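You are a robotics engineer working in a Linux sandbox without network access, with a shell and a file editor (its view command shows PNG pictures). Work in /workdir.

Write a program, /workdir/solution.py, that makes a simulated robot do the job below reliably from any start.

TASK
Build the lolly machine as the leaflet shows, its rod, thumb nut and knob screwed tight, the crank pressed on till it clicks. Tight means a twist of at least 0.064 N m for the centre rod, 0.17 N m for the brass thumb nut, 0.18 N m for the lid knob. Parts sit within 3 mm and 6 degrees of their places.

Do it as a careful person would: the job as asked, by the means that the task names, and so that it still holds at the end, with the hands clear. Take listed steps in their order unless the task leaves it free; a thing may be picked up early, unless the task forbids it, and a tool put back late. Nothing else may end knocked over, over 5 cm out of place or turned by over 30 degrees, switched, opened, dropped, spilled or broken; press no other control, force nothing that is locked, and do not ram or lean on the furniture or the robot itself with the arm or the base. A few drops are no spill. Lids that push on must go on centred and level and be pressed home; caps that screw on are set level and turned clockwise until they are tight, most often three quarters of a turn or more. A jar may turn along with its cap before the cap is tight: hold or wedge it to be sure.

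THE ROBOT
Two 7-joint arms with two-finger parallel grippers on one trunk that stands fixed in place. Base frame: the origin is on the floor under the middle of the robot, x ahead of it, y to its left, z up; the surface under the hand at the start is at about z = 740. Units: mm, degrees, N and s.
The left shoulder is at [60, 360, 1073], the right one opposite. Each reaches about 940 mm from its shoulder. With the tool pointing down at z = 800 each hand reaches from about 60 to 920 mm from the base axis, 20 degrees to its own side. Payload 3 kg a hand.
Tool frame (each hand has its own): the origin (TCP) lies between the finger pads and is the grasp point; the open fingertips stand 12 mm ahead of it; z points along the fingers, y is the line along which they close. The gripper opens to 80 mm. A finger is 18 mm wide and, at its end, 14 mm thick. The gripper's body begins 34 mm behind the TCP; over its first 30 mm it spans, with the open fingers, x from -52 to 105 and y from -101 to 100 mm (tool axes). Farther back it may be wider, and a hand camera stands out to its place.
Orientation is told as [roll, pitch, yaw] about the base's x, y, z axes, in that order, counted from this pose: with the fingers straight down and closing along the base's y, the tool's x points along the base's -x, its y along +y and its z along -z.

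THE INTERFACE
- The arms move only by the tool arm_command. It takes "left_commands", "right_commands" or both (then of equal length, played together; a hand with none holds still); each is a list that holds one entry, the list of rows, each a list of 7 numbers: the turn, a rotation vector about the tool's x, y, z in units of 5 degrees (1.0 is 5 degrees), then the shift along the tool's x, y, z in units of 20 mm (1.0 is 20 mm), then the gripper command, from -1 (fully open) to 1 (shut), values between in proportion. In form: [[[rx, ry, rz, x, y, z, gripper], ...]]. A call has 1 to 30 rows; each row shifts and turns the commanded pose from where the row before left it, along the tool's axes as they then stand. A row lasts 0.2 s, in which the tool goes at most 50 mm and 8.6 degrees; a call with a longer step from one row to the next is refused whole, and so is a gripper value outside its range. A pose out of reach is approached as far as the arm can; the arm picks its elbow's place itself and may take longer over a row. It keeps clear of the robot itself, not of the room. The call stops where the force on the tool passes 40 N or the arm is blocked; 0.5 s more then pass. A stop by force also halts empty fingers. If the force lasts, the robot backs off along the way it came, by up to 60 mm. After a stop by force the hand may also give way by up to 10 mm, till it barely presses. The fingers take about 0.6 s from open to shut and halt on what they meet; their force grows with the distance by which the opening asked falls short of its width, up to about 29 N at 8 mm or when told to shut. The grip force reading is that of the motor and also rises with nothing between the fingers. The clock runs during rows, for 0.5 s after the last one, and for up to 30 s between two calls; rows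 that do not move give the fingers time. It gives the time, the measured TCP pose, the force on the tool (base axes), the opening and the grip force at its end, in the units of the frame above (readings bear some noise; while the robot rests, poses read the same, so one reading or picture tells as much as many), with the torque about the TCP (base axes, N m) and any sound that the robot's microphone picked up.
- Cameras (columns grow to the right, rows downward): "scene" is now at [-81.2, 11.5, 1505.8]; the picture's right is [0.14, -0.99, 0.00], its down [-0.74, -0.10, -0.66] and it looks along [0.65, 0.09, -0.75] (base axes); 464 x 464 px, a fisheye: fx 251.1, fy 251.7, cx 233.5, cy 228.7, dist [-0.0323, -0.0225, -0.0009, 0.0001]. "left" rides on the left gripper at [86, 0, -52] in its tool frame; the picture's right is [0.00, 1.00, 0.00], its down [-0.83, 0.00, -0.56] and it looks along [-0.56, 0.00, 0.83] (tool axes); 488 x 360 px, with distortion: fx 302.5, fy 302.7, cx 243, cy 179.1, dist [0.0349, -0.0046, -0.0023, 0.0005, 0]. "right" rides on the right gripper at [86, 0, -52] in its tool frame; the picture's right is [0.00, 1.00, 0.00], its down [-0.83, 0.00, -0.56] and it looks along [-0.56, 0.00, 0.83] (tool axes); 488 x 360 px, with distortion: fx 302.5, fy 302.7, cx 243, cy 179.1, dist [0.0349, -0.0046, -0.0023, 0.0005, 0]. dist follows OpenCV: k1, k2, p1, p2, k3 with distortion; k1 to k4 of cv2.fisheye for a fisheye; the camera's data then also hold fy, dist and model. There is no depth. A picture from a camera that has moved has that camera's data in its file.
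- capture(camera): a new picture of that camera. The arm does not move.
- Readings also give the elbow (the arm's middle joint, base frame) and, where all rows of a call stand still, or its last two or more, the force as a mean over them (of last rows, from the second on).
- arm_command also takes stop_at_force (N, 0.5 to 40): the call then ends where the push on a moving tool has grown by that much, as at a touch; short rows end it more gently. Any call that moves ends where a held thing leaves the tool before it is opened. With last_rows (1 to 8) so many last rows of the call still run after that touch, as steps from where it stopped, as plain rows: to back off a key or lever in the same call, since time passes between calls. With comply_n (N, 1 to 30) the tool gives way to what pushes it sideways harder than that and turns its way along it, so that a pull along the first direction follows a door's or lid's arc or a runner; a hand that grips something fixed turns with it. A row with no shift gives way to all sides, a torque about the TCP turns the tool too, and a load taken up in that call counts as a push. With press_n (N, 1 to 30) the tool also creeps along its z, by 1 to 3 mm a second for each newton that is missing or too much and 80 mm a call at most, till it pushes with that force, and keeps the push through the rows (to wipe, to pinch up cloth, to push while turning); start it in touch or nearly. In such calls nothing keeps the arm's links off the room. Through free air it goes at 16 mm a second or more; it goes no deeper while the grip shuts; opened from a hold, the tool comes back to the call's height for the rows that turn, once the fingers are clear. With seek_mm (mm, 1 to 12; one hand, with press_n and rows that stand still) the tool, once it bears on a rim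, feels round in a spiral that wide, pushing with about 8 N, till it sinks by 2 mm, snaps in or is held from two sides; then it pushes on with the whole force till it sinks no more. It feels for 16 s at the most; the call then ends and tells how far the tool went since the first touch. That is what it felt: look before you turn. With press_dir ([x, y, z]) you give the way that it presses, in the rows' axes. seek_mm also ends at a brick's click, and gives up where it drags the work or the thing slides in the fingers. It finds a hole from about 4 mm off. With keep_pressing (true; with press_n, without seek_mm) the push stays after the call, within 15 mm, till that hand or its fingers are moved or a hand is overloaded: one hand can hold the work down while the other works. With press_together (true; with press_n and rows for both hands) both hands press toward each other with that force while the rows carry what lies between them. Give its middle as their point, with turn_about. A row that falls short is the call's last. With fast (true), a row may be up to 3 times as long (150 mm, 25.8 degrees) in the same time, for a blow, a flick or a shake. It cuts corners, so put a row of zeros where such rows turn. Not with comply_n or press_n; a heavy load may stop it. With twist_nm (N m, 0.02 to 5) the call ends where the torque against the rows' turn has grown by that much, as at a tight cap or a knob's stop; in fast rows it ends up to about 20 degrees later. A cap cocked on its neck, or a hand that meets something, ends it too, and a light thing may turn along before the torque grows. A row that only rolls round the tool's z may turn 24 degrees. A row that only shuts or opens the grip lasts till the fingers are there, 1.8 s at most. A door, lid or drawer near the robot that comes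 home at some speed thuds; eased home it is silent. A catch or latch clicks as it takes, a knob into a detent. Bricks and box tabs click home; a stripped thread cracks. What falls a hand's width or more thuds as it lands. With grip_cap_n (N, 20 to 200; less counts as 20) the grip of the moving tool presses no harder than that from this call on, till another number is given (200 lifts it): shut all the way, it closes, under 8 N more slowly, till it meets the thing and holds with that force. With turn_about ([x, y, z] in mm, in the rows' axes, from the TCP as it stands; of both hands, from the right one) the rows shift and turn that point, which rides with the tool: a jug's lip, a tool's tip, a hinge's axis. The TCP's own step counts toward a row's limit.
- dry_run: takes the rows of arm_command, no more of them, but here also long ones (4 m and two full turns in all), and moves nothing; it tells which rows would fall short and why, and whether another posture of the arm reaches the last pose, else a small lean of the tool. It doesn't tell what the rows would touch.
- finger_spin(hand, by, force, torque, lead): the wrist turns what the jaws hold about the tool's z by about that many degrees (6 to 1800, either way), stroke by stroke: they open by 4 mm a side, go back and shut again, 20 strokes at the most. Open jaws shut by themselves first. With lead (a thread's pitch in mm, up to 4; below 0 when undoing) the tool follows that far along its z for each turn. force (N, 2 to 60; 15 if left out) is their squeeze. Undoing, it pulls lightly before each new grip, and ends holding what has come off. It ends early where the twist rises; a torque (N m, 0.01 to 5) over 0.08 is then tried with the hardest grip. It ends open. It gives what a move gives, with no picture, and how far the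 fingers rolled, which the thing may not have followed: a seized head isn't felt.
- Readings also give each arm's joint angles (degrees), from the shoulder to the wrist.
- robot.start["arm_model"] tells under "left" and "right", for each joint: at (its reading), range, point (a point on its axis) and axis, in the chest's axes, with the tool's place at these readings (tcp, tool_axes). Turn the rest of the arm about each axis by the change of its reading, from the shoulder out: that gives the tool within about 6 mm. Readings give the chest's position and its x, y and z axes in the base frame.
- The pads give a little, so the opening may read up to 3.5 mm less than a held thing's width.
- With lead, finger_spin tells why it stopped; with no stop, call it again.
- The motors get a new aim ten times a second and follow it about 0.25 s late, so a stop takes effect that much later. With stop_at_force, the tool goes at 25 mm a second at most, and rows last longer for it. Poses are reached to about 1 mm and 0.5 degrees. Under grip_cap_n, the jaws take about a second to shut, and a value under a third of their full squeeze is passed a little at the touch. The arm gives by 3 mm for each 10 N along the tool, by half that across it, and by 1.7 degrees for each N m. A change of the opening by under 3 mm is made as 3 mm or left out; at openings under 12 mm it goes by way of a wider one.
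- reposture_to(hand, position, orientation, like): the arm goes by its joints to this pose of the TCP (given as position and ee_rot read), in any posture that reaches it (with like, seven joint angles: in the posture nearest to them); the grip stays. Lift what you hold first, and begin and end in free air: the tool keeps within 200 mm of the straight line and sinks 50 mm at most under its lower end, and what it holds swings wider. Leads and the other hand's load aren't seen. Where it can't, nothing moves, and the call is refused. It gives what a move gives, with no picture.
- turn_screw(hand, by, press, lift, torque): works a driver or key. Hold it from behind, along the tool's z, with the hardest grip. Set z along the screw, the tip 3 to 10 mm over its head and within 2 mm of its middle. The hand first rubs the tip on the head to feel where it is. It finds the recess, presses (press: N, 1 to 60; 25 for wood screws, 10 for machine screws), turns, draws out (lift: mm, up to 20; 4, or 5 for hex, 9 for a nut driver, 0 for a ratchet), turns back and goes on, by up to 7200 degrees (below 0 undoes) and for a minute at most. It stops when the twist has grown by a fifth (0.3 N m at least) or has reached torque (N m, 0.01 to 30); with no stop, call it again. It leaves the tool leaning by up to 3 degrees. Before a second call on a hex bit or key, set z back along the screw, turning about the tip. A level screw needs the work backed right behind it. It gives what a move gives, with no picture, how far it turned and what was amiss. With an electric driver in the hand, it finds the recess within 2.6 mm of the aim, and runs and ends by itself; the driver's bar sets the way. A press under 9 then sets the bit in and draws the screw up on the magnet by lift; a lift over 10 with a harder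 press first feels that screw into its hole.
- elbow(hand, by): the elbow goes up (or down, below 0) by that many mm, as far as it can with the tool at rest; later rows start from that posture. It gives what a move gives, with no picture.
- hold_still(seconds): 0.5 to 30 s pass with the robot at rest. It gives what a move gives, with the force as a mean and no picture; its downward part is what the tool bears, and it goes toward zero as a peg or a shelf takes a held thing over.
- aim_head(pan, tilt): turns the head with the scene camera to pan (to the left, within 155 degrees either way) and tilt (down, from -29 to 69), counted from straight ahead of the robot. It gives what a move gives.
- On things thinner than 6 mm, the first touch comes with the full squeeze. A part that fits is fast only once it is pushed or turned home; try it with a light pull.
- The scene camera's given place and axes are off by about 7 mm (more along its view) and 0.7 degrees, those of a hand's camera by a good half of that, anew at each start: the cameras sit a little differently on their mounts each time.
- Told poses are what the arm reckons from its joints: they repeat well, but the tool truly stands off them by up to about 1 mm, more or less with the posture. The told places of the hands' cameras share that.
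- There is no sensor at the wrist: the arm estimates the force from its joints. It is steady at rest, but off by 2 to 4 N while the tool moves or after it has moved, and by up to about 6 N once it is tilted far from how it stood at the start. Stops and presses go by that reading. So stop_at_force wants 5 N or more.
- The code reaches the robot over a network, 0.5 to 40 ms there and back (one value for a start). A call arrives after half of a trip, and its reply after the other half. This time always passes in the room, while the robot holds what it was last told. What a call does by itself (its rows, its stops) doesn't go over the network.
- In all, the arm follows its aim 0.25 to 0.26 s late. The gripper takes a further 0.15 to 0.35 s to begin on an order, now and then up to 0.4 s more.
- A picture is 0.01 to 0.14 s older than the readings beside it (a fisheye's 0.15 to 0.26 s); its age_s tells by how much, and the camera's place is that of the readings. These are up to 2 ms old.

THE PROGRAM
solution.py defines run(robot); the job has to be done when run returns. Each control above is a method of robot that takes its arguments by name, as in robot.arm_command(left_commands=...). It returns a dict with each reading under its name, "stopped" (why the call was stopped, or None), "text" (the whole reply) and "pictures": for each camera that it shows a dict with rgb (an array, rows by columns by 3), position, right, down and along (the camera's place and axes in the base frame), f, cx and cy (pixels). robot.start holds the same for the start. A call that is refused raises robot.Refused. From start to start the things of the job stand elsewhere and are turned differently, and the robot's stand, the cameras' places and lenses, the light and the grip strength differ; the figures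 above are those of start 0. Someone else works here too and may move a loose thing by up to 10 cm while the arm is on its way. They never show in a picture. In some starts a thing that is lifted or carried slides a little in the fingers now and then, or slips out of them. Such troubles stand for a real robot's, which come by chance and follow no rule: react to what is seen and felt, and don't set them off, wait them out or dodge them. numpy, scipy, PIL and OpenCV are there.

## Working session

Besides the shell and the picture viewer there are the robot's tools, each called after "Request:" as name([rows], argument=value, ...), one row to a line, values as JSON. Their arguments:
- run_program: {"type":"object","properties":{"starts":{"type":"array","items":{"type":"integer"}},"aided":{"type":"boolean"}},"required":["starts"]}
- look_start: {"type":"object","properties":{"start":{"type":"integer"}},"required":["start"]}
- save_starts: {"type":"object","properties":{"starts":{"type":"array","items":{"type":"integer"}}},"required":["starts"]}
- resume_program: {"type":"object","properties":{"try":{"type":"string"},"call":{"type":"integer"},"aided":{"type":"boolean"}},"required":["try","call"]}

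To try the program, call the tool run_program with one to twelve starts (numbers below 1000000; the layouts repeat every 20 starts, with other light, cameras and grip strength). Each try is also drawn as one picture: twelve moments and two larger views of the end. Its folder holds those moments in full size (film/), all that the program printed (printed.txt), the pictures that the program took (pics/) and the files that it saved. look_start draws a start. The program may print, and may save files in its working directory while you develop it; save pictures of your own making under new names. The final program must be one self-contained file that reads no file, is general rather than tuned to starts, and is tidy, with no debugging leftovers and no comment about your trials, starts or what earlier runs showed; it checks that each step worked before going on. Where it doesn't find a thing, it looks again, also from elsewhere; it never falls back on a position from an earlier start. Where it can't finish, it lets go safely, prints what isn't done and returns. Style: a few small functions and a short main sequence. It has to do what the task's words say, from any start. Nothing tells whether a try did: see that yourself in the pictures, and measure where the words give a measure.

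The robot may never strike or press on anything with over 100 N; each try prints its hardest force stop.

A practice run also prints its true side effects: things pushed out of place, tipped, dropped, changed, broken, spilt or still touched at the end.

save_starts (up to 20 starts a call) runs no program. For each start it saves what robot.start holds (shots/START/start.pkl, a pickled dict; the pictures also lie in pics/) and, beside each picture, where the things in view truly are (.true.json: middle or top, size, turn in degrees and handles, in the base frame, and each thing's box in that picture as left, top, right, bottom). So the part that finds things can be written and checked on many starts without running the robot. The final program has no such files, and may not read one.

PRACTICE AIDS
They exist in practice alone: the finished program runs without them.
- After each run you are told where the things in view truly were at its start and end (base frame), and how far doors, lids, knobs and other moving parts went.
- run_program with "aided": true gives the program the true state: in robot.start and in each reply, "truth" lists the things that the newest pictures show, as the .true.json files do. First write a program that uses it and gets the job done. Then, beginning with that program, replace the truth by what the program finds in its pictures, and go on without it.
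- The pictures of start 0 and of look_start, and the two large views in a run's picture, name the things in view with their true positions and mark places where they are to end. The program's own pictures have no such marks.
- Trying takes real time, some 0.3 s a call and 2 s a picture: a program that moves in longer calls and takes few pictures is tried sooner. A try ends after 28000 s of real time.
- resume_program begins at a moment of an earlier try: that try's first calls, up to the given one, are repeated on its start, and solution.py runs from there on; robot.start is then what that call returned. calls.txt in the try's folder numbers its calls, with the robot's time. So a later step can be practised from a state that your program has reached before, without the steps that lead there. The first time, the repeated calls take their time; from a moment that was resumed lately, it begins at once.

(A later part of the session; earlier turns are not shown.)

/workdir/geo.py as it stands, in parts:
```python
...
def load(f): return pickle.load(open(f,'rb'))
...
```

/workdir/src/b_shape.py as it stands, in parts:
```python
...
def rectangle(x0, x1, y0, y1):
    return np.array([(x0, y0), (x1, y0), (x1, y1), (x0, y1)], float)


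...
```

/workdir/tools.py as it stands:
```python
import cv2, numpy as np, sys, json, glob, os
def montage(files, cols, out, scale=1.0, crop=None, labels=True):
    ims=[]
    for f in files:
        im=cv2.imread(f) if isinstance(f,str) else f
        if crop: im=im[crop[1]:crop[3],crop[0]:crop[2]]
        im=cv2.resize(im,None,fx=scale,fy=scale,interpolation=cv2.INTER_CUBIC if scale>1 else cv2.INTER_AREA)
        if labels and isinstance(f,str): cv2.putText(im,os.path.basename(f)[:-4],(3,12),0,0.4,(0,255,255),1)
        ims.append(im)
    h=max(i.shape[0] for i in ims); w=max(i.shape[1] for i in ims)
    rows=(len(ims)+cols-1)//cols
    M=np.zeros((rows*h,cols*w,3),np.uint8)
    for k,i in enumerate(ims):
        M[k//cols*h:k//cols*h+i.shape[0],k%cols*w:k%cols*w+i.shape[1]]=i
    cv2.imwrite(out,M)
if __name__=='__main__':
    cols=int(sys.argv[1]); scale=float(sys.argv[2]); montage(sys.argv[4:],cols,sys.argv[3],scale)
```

View /workdir/start0/pics/000_scene.png

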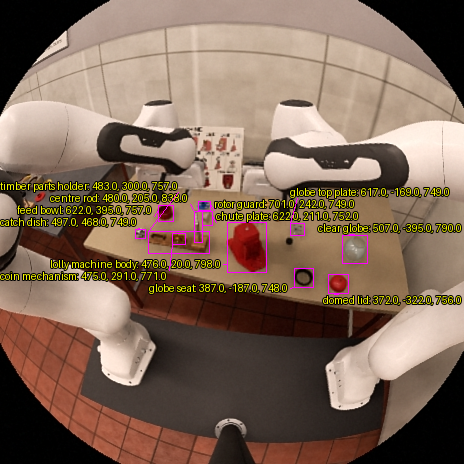

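```bash
cd /workdir && ls runs/004_start0 runs/005_start0 runs/003_start16 runs/002_start1 runs/008_start21 start0/pics pics shots/0 shots/0/pics; cat shots/0/pics/*scene*.true.json | head -60
```

```text
pics:

runs/002_start1:
pics

runs/003_start16:
all.pkl
all.png
calls.txt
film.png
l00.pkl
l00.png
l01.pkl
l01.png
l02.pkl
l02.png
l03.pkl
l03.png
l10.pkl
l10.png
l11.pkl
l11.png
l12.pkl
l12.png
l13.pkl
l13.png
l20.pkl
l20.png
l21.pkl
l21.png
l22.pkl
l22.png
l23.pkl
l23.png
printed.txt
solution.py

runs/004_start0:
body_15_32.pkl
body_15_32.png
body_25_122.pkl
body_25_122.png
body_30_32.pkl
body_30_32.png
body_45_-10.pkl
body_45_-10.png
body_45_75.pkl
body_45_75.png
body_60_32.pkl
body_60_32.png
body_90_32.pkl
body_90_32.png
bowl_35_-60.pkl
bowl_35_-60.png
bowl_50_0.pkl
bowl_50_0.png
bowl_90_0.pkl
bowl_90_0.png
calls.txt
chute_35_-90.pkl
chute_35_-90.png
chute_50_-60.pkl
chute_50_-60.png
chute_60_-140.pkl
chute_60_-140.png
chute_90_0.pkl
chute_90_0.png
coin_30_0.pkl
coin_30_0.png
coin_45_-90.pkl
coin_45_-90.png
coin_55_0.pkl
coin_55_0.png
coin_90_0.pkl
coin_90_0.png
crank_35_80.pkl
crank_35_80.png
crank_50_50.pkl
crank_50_50.png
crank_90_0.pkl
crank_90_0.png
dish_35_-60.pkl
dish_35_-60.png
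dish_50_0.pkl
dish_50_0.png
dish_90_0.pkl
dish_90_0.png
film.png
globe_25_0.pkl
globe_25_0.png
globe_50_0.pkl
globe_50_0.png
globe_90_0.pkl
globe_90_0.png
guard_35_-90.pkl
guard_35_-90.png
guard_50_-60.pkl
guard_50_-60.png
guard_90_0.pkl
guard_90_0.png
knob_35_30.pkl
knob_35_30.png
knob_50_0.pkl
knob_50_0.png
knob_90_0.pkl
knob_90_0.png
lid_35_60.pkl
lid_35_60.png
lid_50_0.pkl
lid_50_0.png
lid_90_0.pkl
lid_90_0.png
nut_35_80.pkl
nut_35_80.png
nut_50_0.pkl
nut_50_0.png
nut_90_0.pkl
nut_90_0.png
plate_35_60.pkl
plate_35_60.png
plate_50_0.pkl
plate_50_0.png
plate_90_0.pkl
plate_90_0.png
printed.txt
rod_10_0.pkl
rod_10_0.png
rodlow_20_-10.pkl
rodlow_20_-10.png
rotor_35_80.pkl
rotor_35_80.png
rotor_50_0.pkl
rotor_50_0.png
rotor_90_0.pkl
rotor_90_0.png
seat_35_60.pkl
seat_35_60.png
seat_50_0.pkl
seat_50_0.png
seat_90_0.pkl
seat_90_0.png
solution.py

runs/005_start0:
calls.txt
film.png
h0.pkl
h0.png
h1.pkl
h1.png
h2.pkl
h2.png
h3.pkl
h3.png
h3l.pkl
h3l.png
h4.pkl
h4.png
h5.pkl
h5.png
printed.txt
solution.py

runs/008_start21:
calls.txt
film
film.png
pics
printed.txt
solution.py
survey.pkl

shots/0:
pics
start.pkl

shots/0/pics:
000_left.json
000_left.png
000_left.true.json
000_right.json
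000_right.png
000_right.true.json
000_scene.json
000_scene.png
000_scene.true.json

start0/pics:
000_left.json
000_left.png
000_right.json
000_right.png
000_scene.json
000_scene.png
{"time_s": 0.0, "things": [{"name": "lolly machine body", "centre": [476.0, 20.0, 798.0], "size": [116.0, 170.0, 117.0], "yaw": -58.0, "tilt": 0, "foot_top_z": [740.0, 857.0], "box": [227, 222, 266, 272]}, {"name": "catch dish", "centre": [497.0, 468.0, 749.0], "size": [42.0, 41.0, 18.0], "yaw": -68.0, "tilt": 0, "foot_top_z": [740.0, 758.0], "box": [135, 229, 145, 238]}, {"name": "chute plate", "centre": [622.0, 211.0, 752.0], "size": [50.0, 22.0, 28.0], "yaw": 173.0, "tilt": 16, "foot_top_z": [735.0, 768.0], "box": [202, 211, 212, 225]}, {"name": "coin mechanism", "centre": [475.0, 291.0, 771.0], "size": [50.0, 46.0, 24.0], "yaw": -92.0, "tilt": 92, "foot_top_z": [747.0, 794.0], "box": [172, 233, 185, 244]}, {"name": "feed bowl", "centre": [622.0, 395.0, 757.0], "size": [65.0, 65.0, 33.0], "yaw": -34.0, "tilt": 0, "foot_top_z": [740.0, 773.0], "box": [158, 205, 173, 221]}, {"name": "portion rotor", "centre": [748.0, -17.0, 750.0], "size": [55.0, 55.0, 20.0], "yaw": 176.0, "tilt": 0, "foot_top_z": [740.0, 760.0]}, {"name": "rotor guard", "centre": [701.0, 242.0, 749.0], "size": [55.0, 55.0, 17.0], "yaw": 65.0, "tilt": 0, "foot_top_z": [740.0, 757.0], "box": [198, 201, 210, 210]}, {"name": "globe seat", "centre": [387.0, -187.0, 748.0], "size": [68.0, 68.0, 16.0], "yaw": 73.0, "tilt": 0, "foot_top_z": [740.0, 756.0], "box": [294, 268, 313, 287]}, {"name": "clear globe", "centre": [507.0, -395.0, 790.0], "size": [100.0, 100.0, 100.0], "yaw": 104.0, "tilt": 0, "foot_top_z": [740.0, 840.0], "box": [342, 235, 367, 263]}, {"name": "globe top plate", "centre": [617.0, -169.0, 749.0], "size": [60.0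, 60.0, 17.0], "yaw": -135.0, "tilt": 0, "foot_top_z": [740.0, 757.0], "box": [290, 223, 304, 235]}, {"name": "domed lid", "centre": [372.0, -322.0, 756.0], "size": [68.0, 68.0, 32.0], "yaw": 22.0, "tilt": 0, "foot_top_z": [740.0, 772.0], "box": [328, 274, 348, 293]}, {"name": "crank handle", "centre": [641.0, -6.0, 748.0], "size": [40.0, 16.0, 22.0], "yaw": 41.0, "tilt": 104, "foot_top_z": [737.0, 758.0]}, {"name": "centre rod", "centre": [480.0, 205.0, 838.0], "size": [12.0, 12.0, 184.0], "yaw": -92.0, "tilt": 0, "foot_top_z": [746.0, 930.0], "box": [194, 211, 202, 242]}, {"name": "brass thumb nut", "centre": [664.0, -86.0, 747.0], "size": [24.0, 24.0, 14.0], "yaw": 147.0, "tilt": 0, "foot_top_z": [740.0, 754.0]}, {"name": "lid knob", "centre": [543.0, -134.0, 751.0], "size": [28.0, 28.0, 21.0], "yaw": 8.0, "tilt": 0, "foot_top_z": [740.0, 761.0]}, {"name": "timber parts holder", "centre": [483.0, 300.0, 757.0], "size": [240.0, 60.0, 35.0], "yaw": -92.0, "tilt": 0, "foot_top_z": [740.0, 775.0], "box": [148, 231, 209, 253]}]}
```

```bash
cd /workdir && python3 tools.py 4 0.8 tmp/m.png runs/003_start16/l0?.png runs/003_start16/l1?.png runs/003_start16/l2?.png && python3 - <<'E'
import cv2
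from tools import montage
fs=['body_30_32','body_60_32','body_45_75','dish_35_-60','chute_50_-60','chute_35_-90','coin_30_0','coin_45_-90','crank_35_80','crank_50_50','rod_10_0','bowl_50_0','rotor_35_80','guard_50_-60','seat_35_60','globe_25_0','plate_35_60','nut_35_80','lid_35_60','knob_35_30']
ims=[cv2.imread('runs/004_start0/%s.png'%f)[::-1,::-1].copy() for f in fs]
montage(ims,5,'tmp/m1.png',0.75)
E
```

```text
(no output)
```

View /workdir/tmp/m.png

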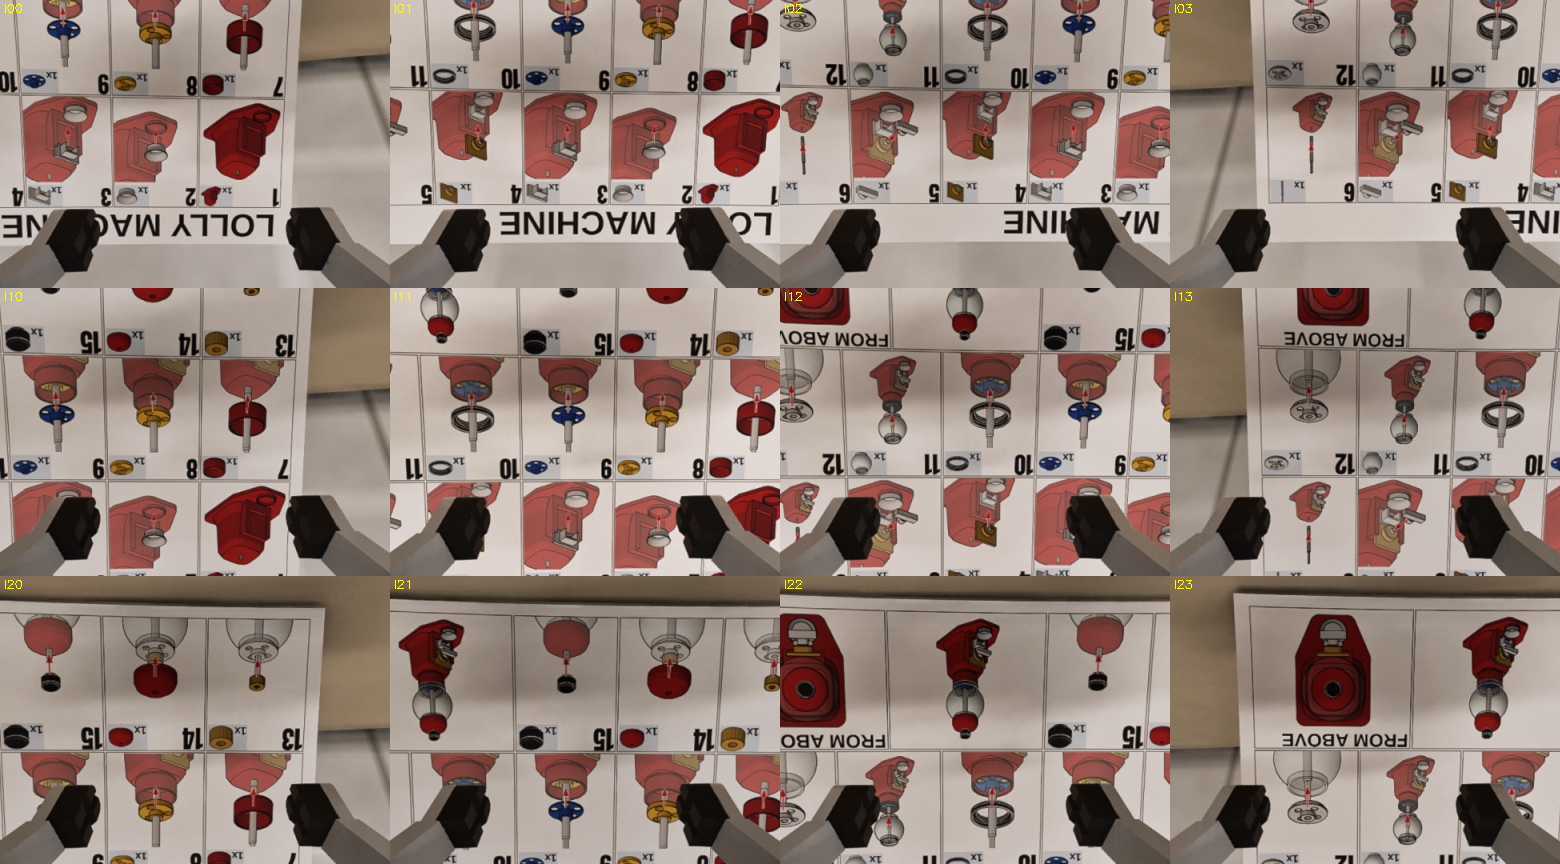

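View /workdir/tmp/m1.png

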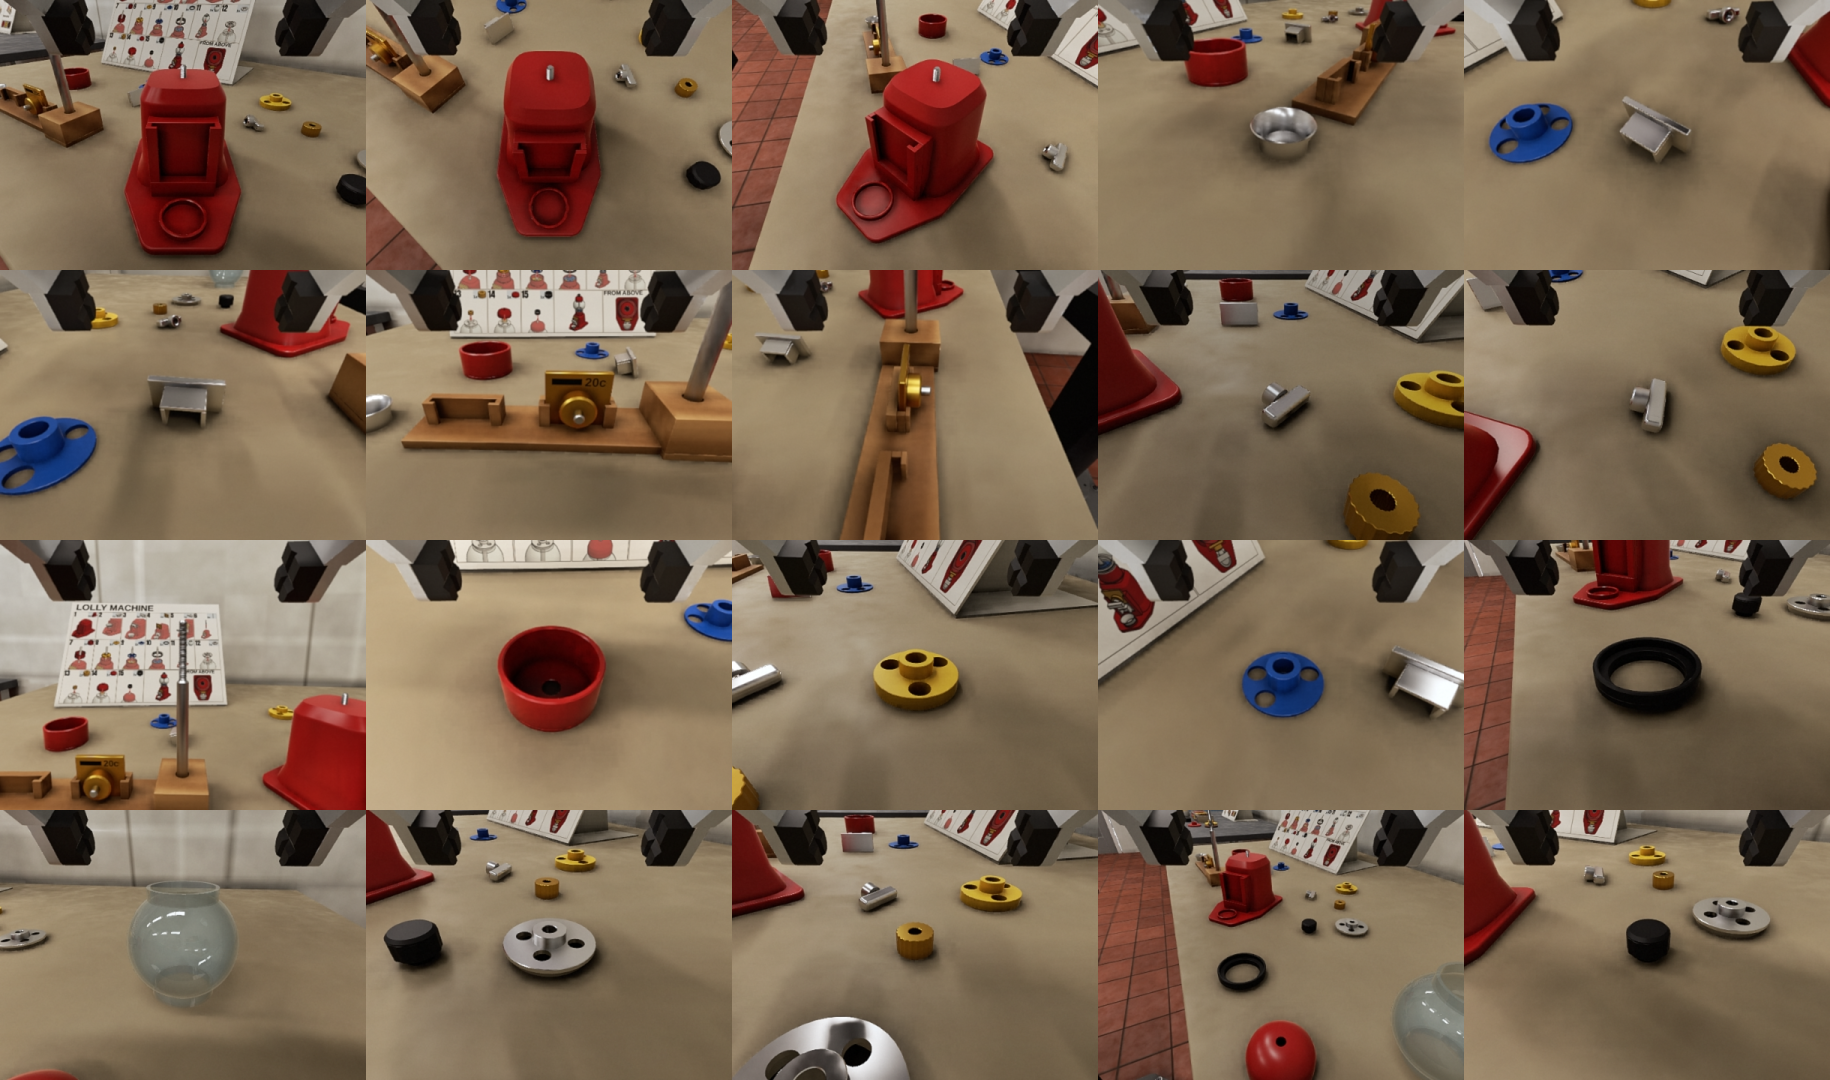

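```bash
cd /workdir && cat ba0.py meas.py && cat > layouts.py <<'E'
import json,glob,pickle,numpy as np
NAMES={'lolly machine body':'body','catch dish':'dish','chute plate':'chute','coin mechanism':'coin','crank handle':'crank','centre rod':'rod','feed bowl':'bowl','portion rotor':'rotor','rotor guard':'guard','globe seat':'seat','clear globe':'globe','globe top plate':'plate','brass thumb nut':'nut','domed lid':'lid','lid knob':'knob','timber parts holder':'holder','lolly machine leaflet':'leaflet'}
def layout(k):
    out={}
    for f in glob.glob('/workdir/shots/%d/pics/*.true.json'%k):
        for t in json.load(open(f))['things']: out[NAMES.get(t['name'],t['name'])]=t
    S=pickle.load(open(glob.glob('/workdir/runs/00[789]_start%d/survey.pkl'%(k+20))[0],'rb'))
    for d in S['data']:
        for t in d['truth'] or []: out.setdefault(NAMES.get(t['name'],t['name']),t)
    return out
if __name__=='__main__':
    L=[layout(k) for k in range(20)]; pickle.dump(L,open('/workdir/tmp/layouts.pkl','wb'))
    import cv2
    from tools import montage
    ims=[]
    for k,l in enumerate(L):
        s=0.32; im=np.full((290,380,3),255,np.uint8)
        P=lambda x,y:(int(190-y*s),int(290-(x-200)*s))
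        for n,t in l.items():
            x,y,_=t['centre']; a=np.radians(t['yaw']); R=np.array([[np.cos(a),-np.sin(a)],[np.sin(a),np.cos(a)]])
            w,d=t['size'][:2]
            if n in('body','holder','leaflet','chute','crank'):
                c=[(-w/2,-d/2),(w/2,-d/2),(w/2,d/2),(-w/2,d/2)]
                cv2.polylines(im,[np.array([P(*(R@q+(x,y))) for q in c])],True,(0,0,255) if n=='body' else (0,0,0),1)
                if n in('body','chute','crank'): cv2.arrowedLine(im,P(x,y),P(*(R@(0,-d/2-60)+(x,y))),(0,0,255),1)
            else: cv2.circle(im,P(x,y),int(w/2*s),(255,0,0),1)
            cv2.putText(im,n[:3],P(x,y),0,0.35,(0,110,0),1)
        cv2.putText(im,str(k),(5,15),0,0.6,(0,0,0),2); cv2.rectangle(im,(0,0),(379,289),(0,0,0),1); ims.append(im)
        print(k,len(l),l['body']['centre'][:2],l['body']['yaw'],[n for n in NAMES.values() if n not in l])
    montage(ims,5,'/workdir/tmp/m.png')
E
python3 layouts.py; python3 - <<'E'
import pickle,cv2
from tools import montage
S=pickle.load(open('/workdir/runs/007_start20/survey.pkl','rb'))
ims=[]
for i in (6,8):
    im=S['data'][i]['pic']['rgb'][240:,:,::-1]; im=(255*(im/255.)**0.5).astype('uint8'); ims.append(im)
montage(ims,1,'/workdir/tmp/m1.png',3.5)
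print(S['start']['arm_model'])
E
```

```text
from geo import *; import glob,os,itertools,sys
from scipy.optimize import least_squares
np.set_printoptions(suppress=True,linewidth=150,precision=2)
def corr(p,c):
    R=RM(p); q=dict(p); q['position']=p['position']+R@c[3:]
    R2=R@Rot.from_rotvec(c[:3],degrees=True).as_matrix(); q['right'],q['down'],q['along']=R2.T; return q
def tri_err(pa,pb,ra,rb):
    n=np.cross(ra,rb); b=pb-pa; nn=np.linalg.norm(n,axis=1)
    ta=np.einsum('ij,ij->i',np.cross(b,rb),n)/nn**2; tb=np.einsum('ij,ij->i',np.cross(b,ra),n)/nn**2
    return (n@b)/nn/np.sqrt(ta**2+tb**2)*302,ta,tb
if __name__=='__main__':
  out={}
  for h in('left','right'):
    P=[]
    for f in sorted(glob.glob('runs/004_start0/*.pkl')):
        d=load(f); t,R=d['pose']; o=R.T@(d['pic']['position']-t)
        if (o[1]<-0.7)==(h=='right'): P.append(d['pic'])
    s=cv2.SIFT_create(contrastThreshold=0.02); F=[]
    for p in P:
        m=np.full((360,488),255,np.uint8); m[265:,:140]=0; m[265:,350:]=0
        k,de=s.detectAndCompute(cv2.cvtColor(p['rgb'],cv2.COLOR_RGB2GRAY),m)
        uv=np.array([x.pt for x in k])-0.25
        n=cv2.undistortPoints(uv.reshape(-1,1,2),KM(p),p['dist']).reshape(-1,2)
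        F.append((np.c_[n,np.ones(len(n))],de))
    M=[]
    for i,j in itertools.combinations(range(len(P)),2):
        mm=[a for a,b in cv2.BFMatcher().knnMatch(F[i][1],F[j][1],k=2) if a.distance<0.7*b.distance]
        if len(mm)<4: continue
        a=F[i][0][[m.queryIdx for m in mm]]; b=F[j][0][[m.trainIdx for m in mm]]
        e,ta,tb=tri_err(P[i]['position'],P[j]['position'],a@RM(P[i]).T,b@RM(P[j]).T)
        ok=(abs(e)<10)&(ta>80)&(tb>80)&(ta<1500)
        if ok.sum()>=3: M.append((i,j,a[ok],b[ok]))
    def res(c):
        Q=[corr(p,c) for p in P]
        return np.concatenate([tri_err(Q[i]['position'],Q[j]['position'],a@RM(Q[i]).T,b@RM(Q[j]).T)[0] for i,j,a,b in M])
    r=least_squares(res,np.zeros(6),loss='soft_l1',f_scale=1); r=least_squares(res,r.x,loss='cauchy',f_scale=0.4)
    print(h,len(P),len(M),len(r.fun),r.x,'med',np.median(abs(res(np.zeros(6)))),np.median(abs(r.fun)),np.sqrt(np.diag(np.linalg.inv(r.jac.T@r.jac)))*0.4)
    out[h]=r.x
  pickle.dump(out,open('tmp/cal0.pkl','wb'))
from geo import *; from ba0 import corr; from tools import montage
C=load('tmp/cal0.pkl')
def pic(n,d='runs/004_start0/'):
    x=load(d+n+'.pkl'); t,R=x['pose']; o=R.T@(x['pic']['position']-t)
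    return corr(x['pic'],C['right' if o[1]<-0.7 else 'left'])
def fr(yaw): return Rot.from_euler('z',yaw,degrees=True).as_matrix().T
def cat(ims,out,cols=3): montage(ims,cols,out,1)
0 17 [476.0, 20.0] -58.0 []
1 17 [601.0, -7.0] -88.0 []
2 16 [647.0, -18.0] -94.0 ['leaflet']
3 17 [754.0, -83.0] 53.0 []
4 17 [701.0, -252.0] -101.0 []
5 17 [599.0, -26.0] -43.0 []
6 17 [661.0, -79.0] -99.0 []
7 17 [506.0, -50.0] -102.0 []
8 16 [519.0, 20.0] 60.0 ['leaflet']
9 17 [572.0, -66.0] -170.0 []
10 17 [811.0, 85.0] 84.0 []
11 17 [698.0, 364.0] 151.0 []
12 17 [583.0, 88.0] -96.0 []
13 17 [547.0, 132.0] -2.0 []
14 17 [515.0, -107.0] 117.0 []
15 17 [511.0, -135.0] -86.0 []
16 17 [636.0, -106.0] 93.0 []
17 17 [668.0, 20.0] -161.0 []
18 17 [589.0, 87.0] -90.0 []
19 17 [688.0, -52.0] 85.0 []
{'left': {'at': [-9.61, -9.06, 0.48, 134.85, 0.09, 54.18, -9.2], 'range': [[-164.0, 164.0], [-99.0, 99.0], [-164.0, 164.0], [6.0, 174.0], [-164.0, 164.0], [-33.0, 179.0], [-209.0, 119.0]], 'point': [[60.0, 360.0, 0.0], [60.0, 360.0, 0.0], [11.0, 351.7, 312.1], [91.4, 364.6, 325.0], [446.5, 421.9, 167.4], [446.5, 421.9, 167.4], [533.4, 436.0, 60.4]], 'axis': [[0.0, 0.0, -1.0], [-0.167, 0.986, 0.0], [0.1552, 0.0263, -0.9875], [-0.1588, 0.9873, 0.0013], [-0.8007, -0.1295, 0.5849], [-0.1596, 0.9872, 0.0001], [-0.0004, -0.0002, 1.0]], 'slides': [False, False, False, False, False, False, False], 'tcp': [533.5, 436.0, -39.6], 'tool_axes': [[-1.0, 0.0002, -0.0004], [0.0002, 1.0, 0.0002], [0.0004, 0.0002, -1.0]]}, 'right': {'at': [16.05, 13.41, 6.13, 101.31, -1.6, 65.32, 22.73], 'range': [[-164.0, 164.0], [-99.0, 99.0], [-164.0, 164.0], [6.0, 174.0], [-164.0, 164.0], [-33.0, 179.0], [-209.0, 119.0]], 'point': [[60.0, -360.0, 0.0], [60.0, -360.0, 0.0], [130.4, -339.7, 307.4], [204.7, -309.2, 288.4], [559.3, -163.5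, 203.2], [559.3, -163.5, 203.2], [640.6, -129.6, 96.3]], 'axis': [[0.0, 0.0, 1.0], [-0.2765, 0.961, 0.0], [0.2228, 0.0641, 0.9727], [-0.3748, 0.9268, 0.0248], [0.8387, 0.3503, -0.4169], [-0.3857, 0.9226, -0.0005], [0.0009, -0.0002, -1.0]], 'slides': [False, False, False, False, False, False, False], 'tcp': [640.7, -129.6, -3.7], 'tool_axes': [[-1.0, 0.0007, -0.0009], [0.0007, 1.0, -0.0002], [0.0009, -0.0002, -1.0]]}}
```

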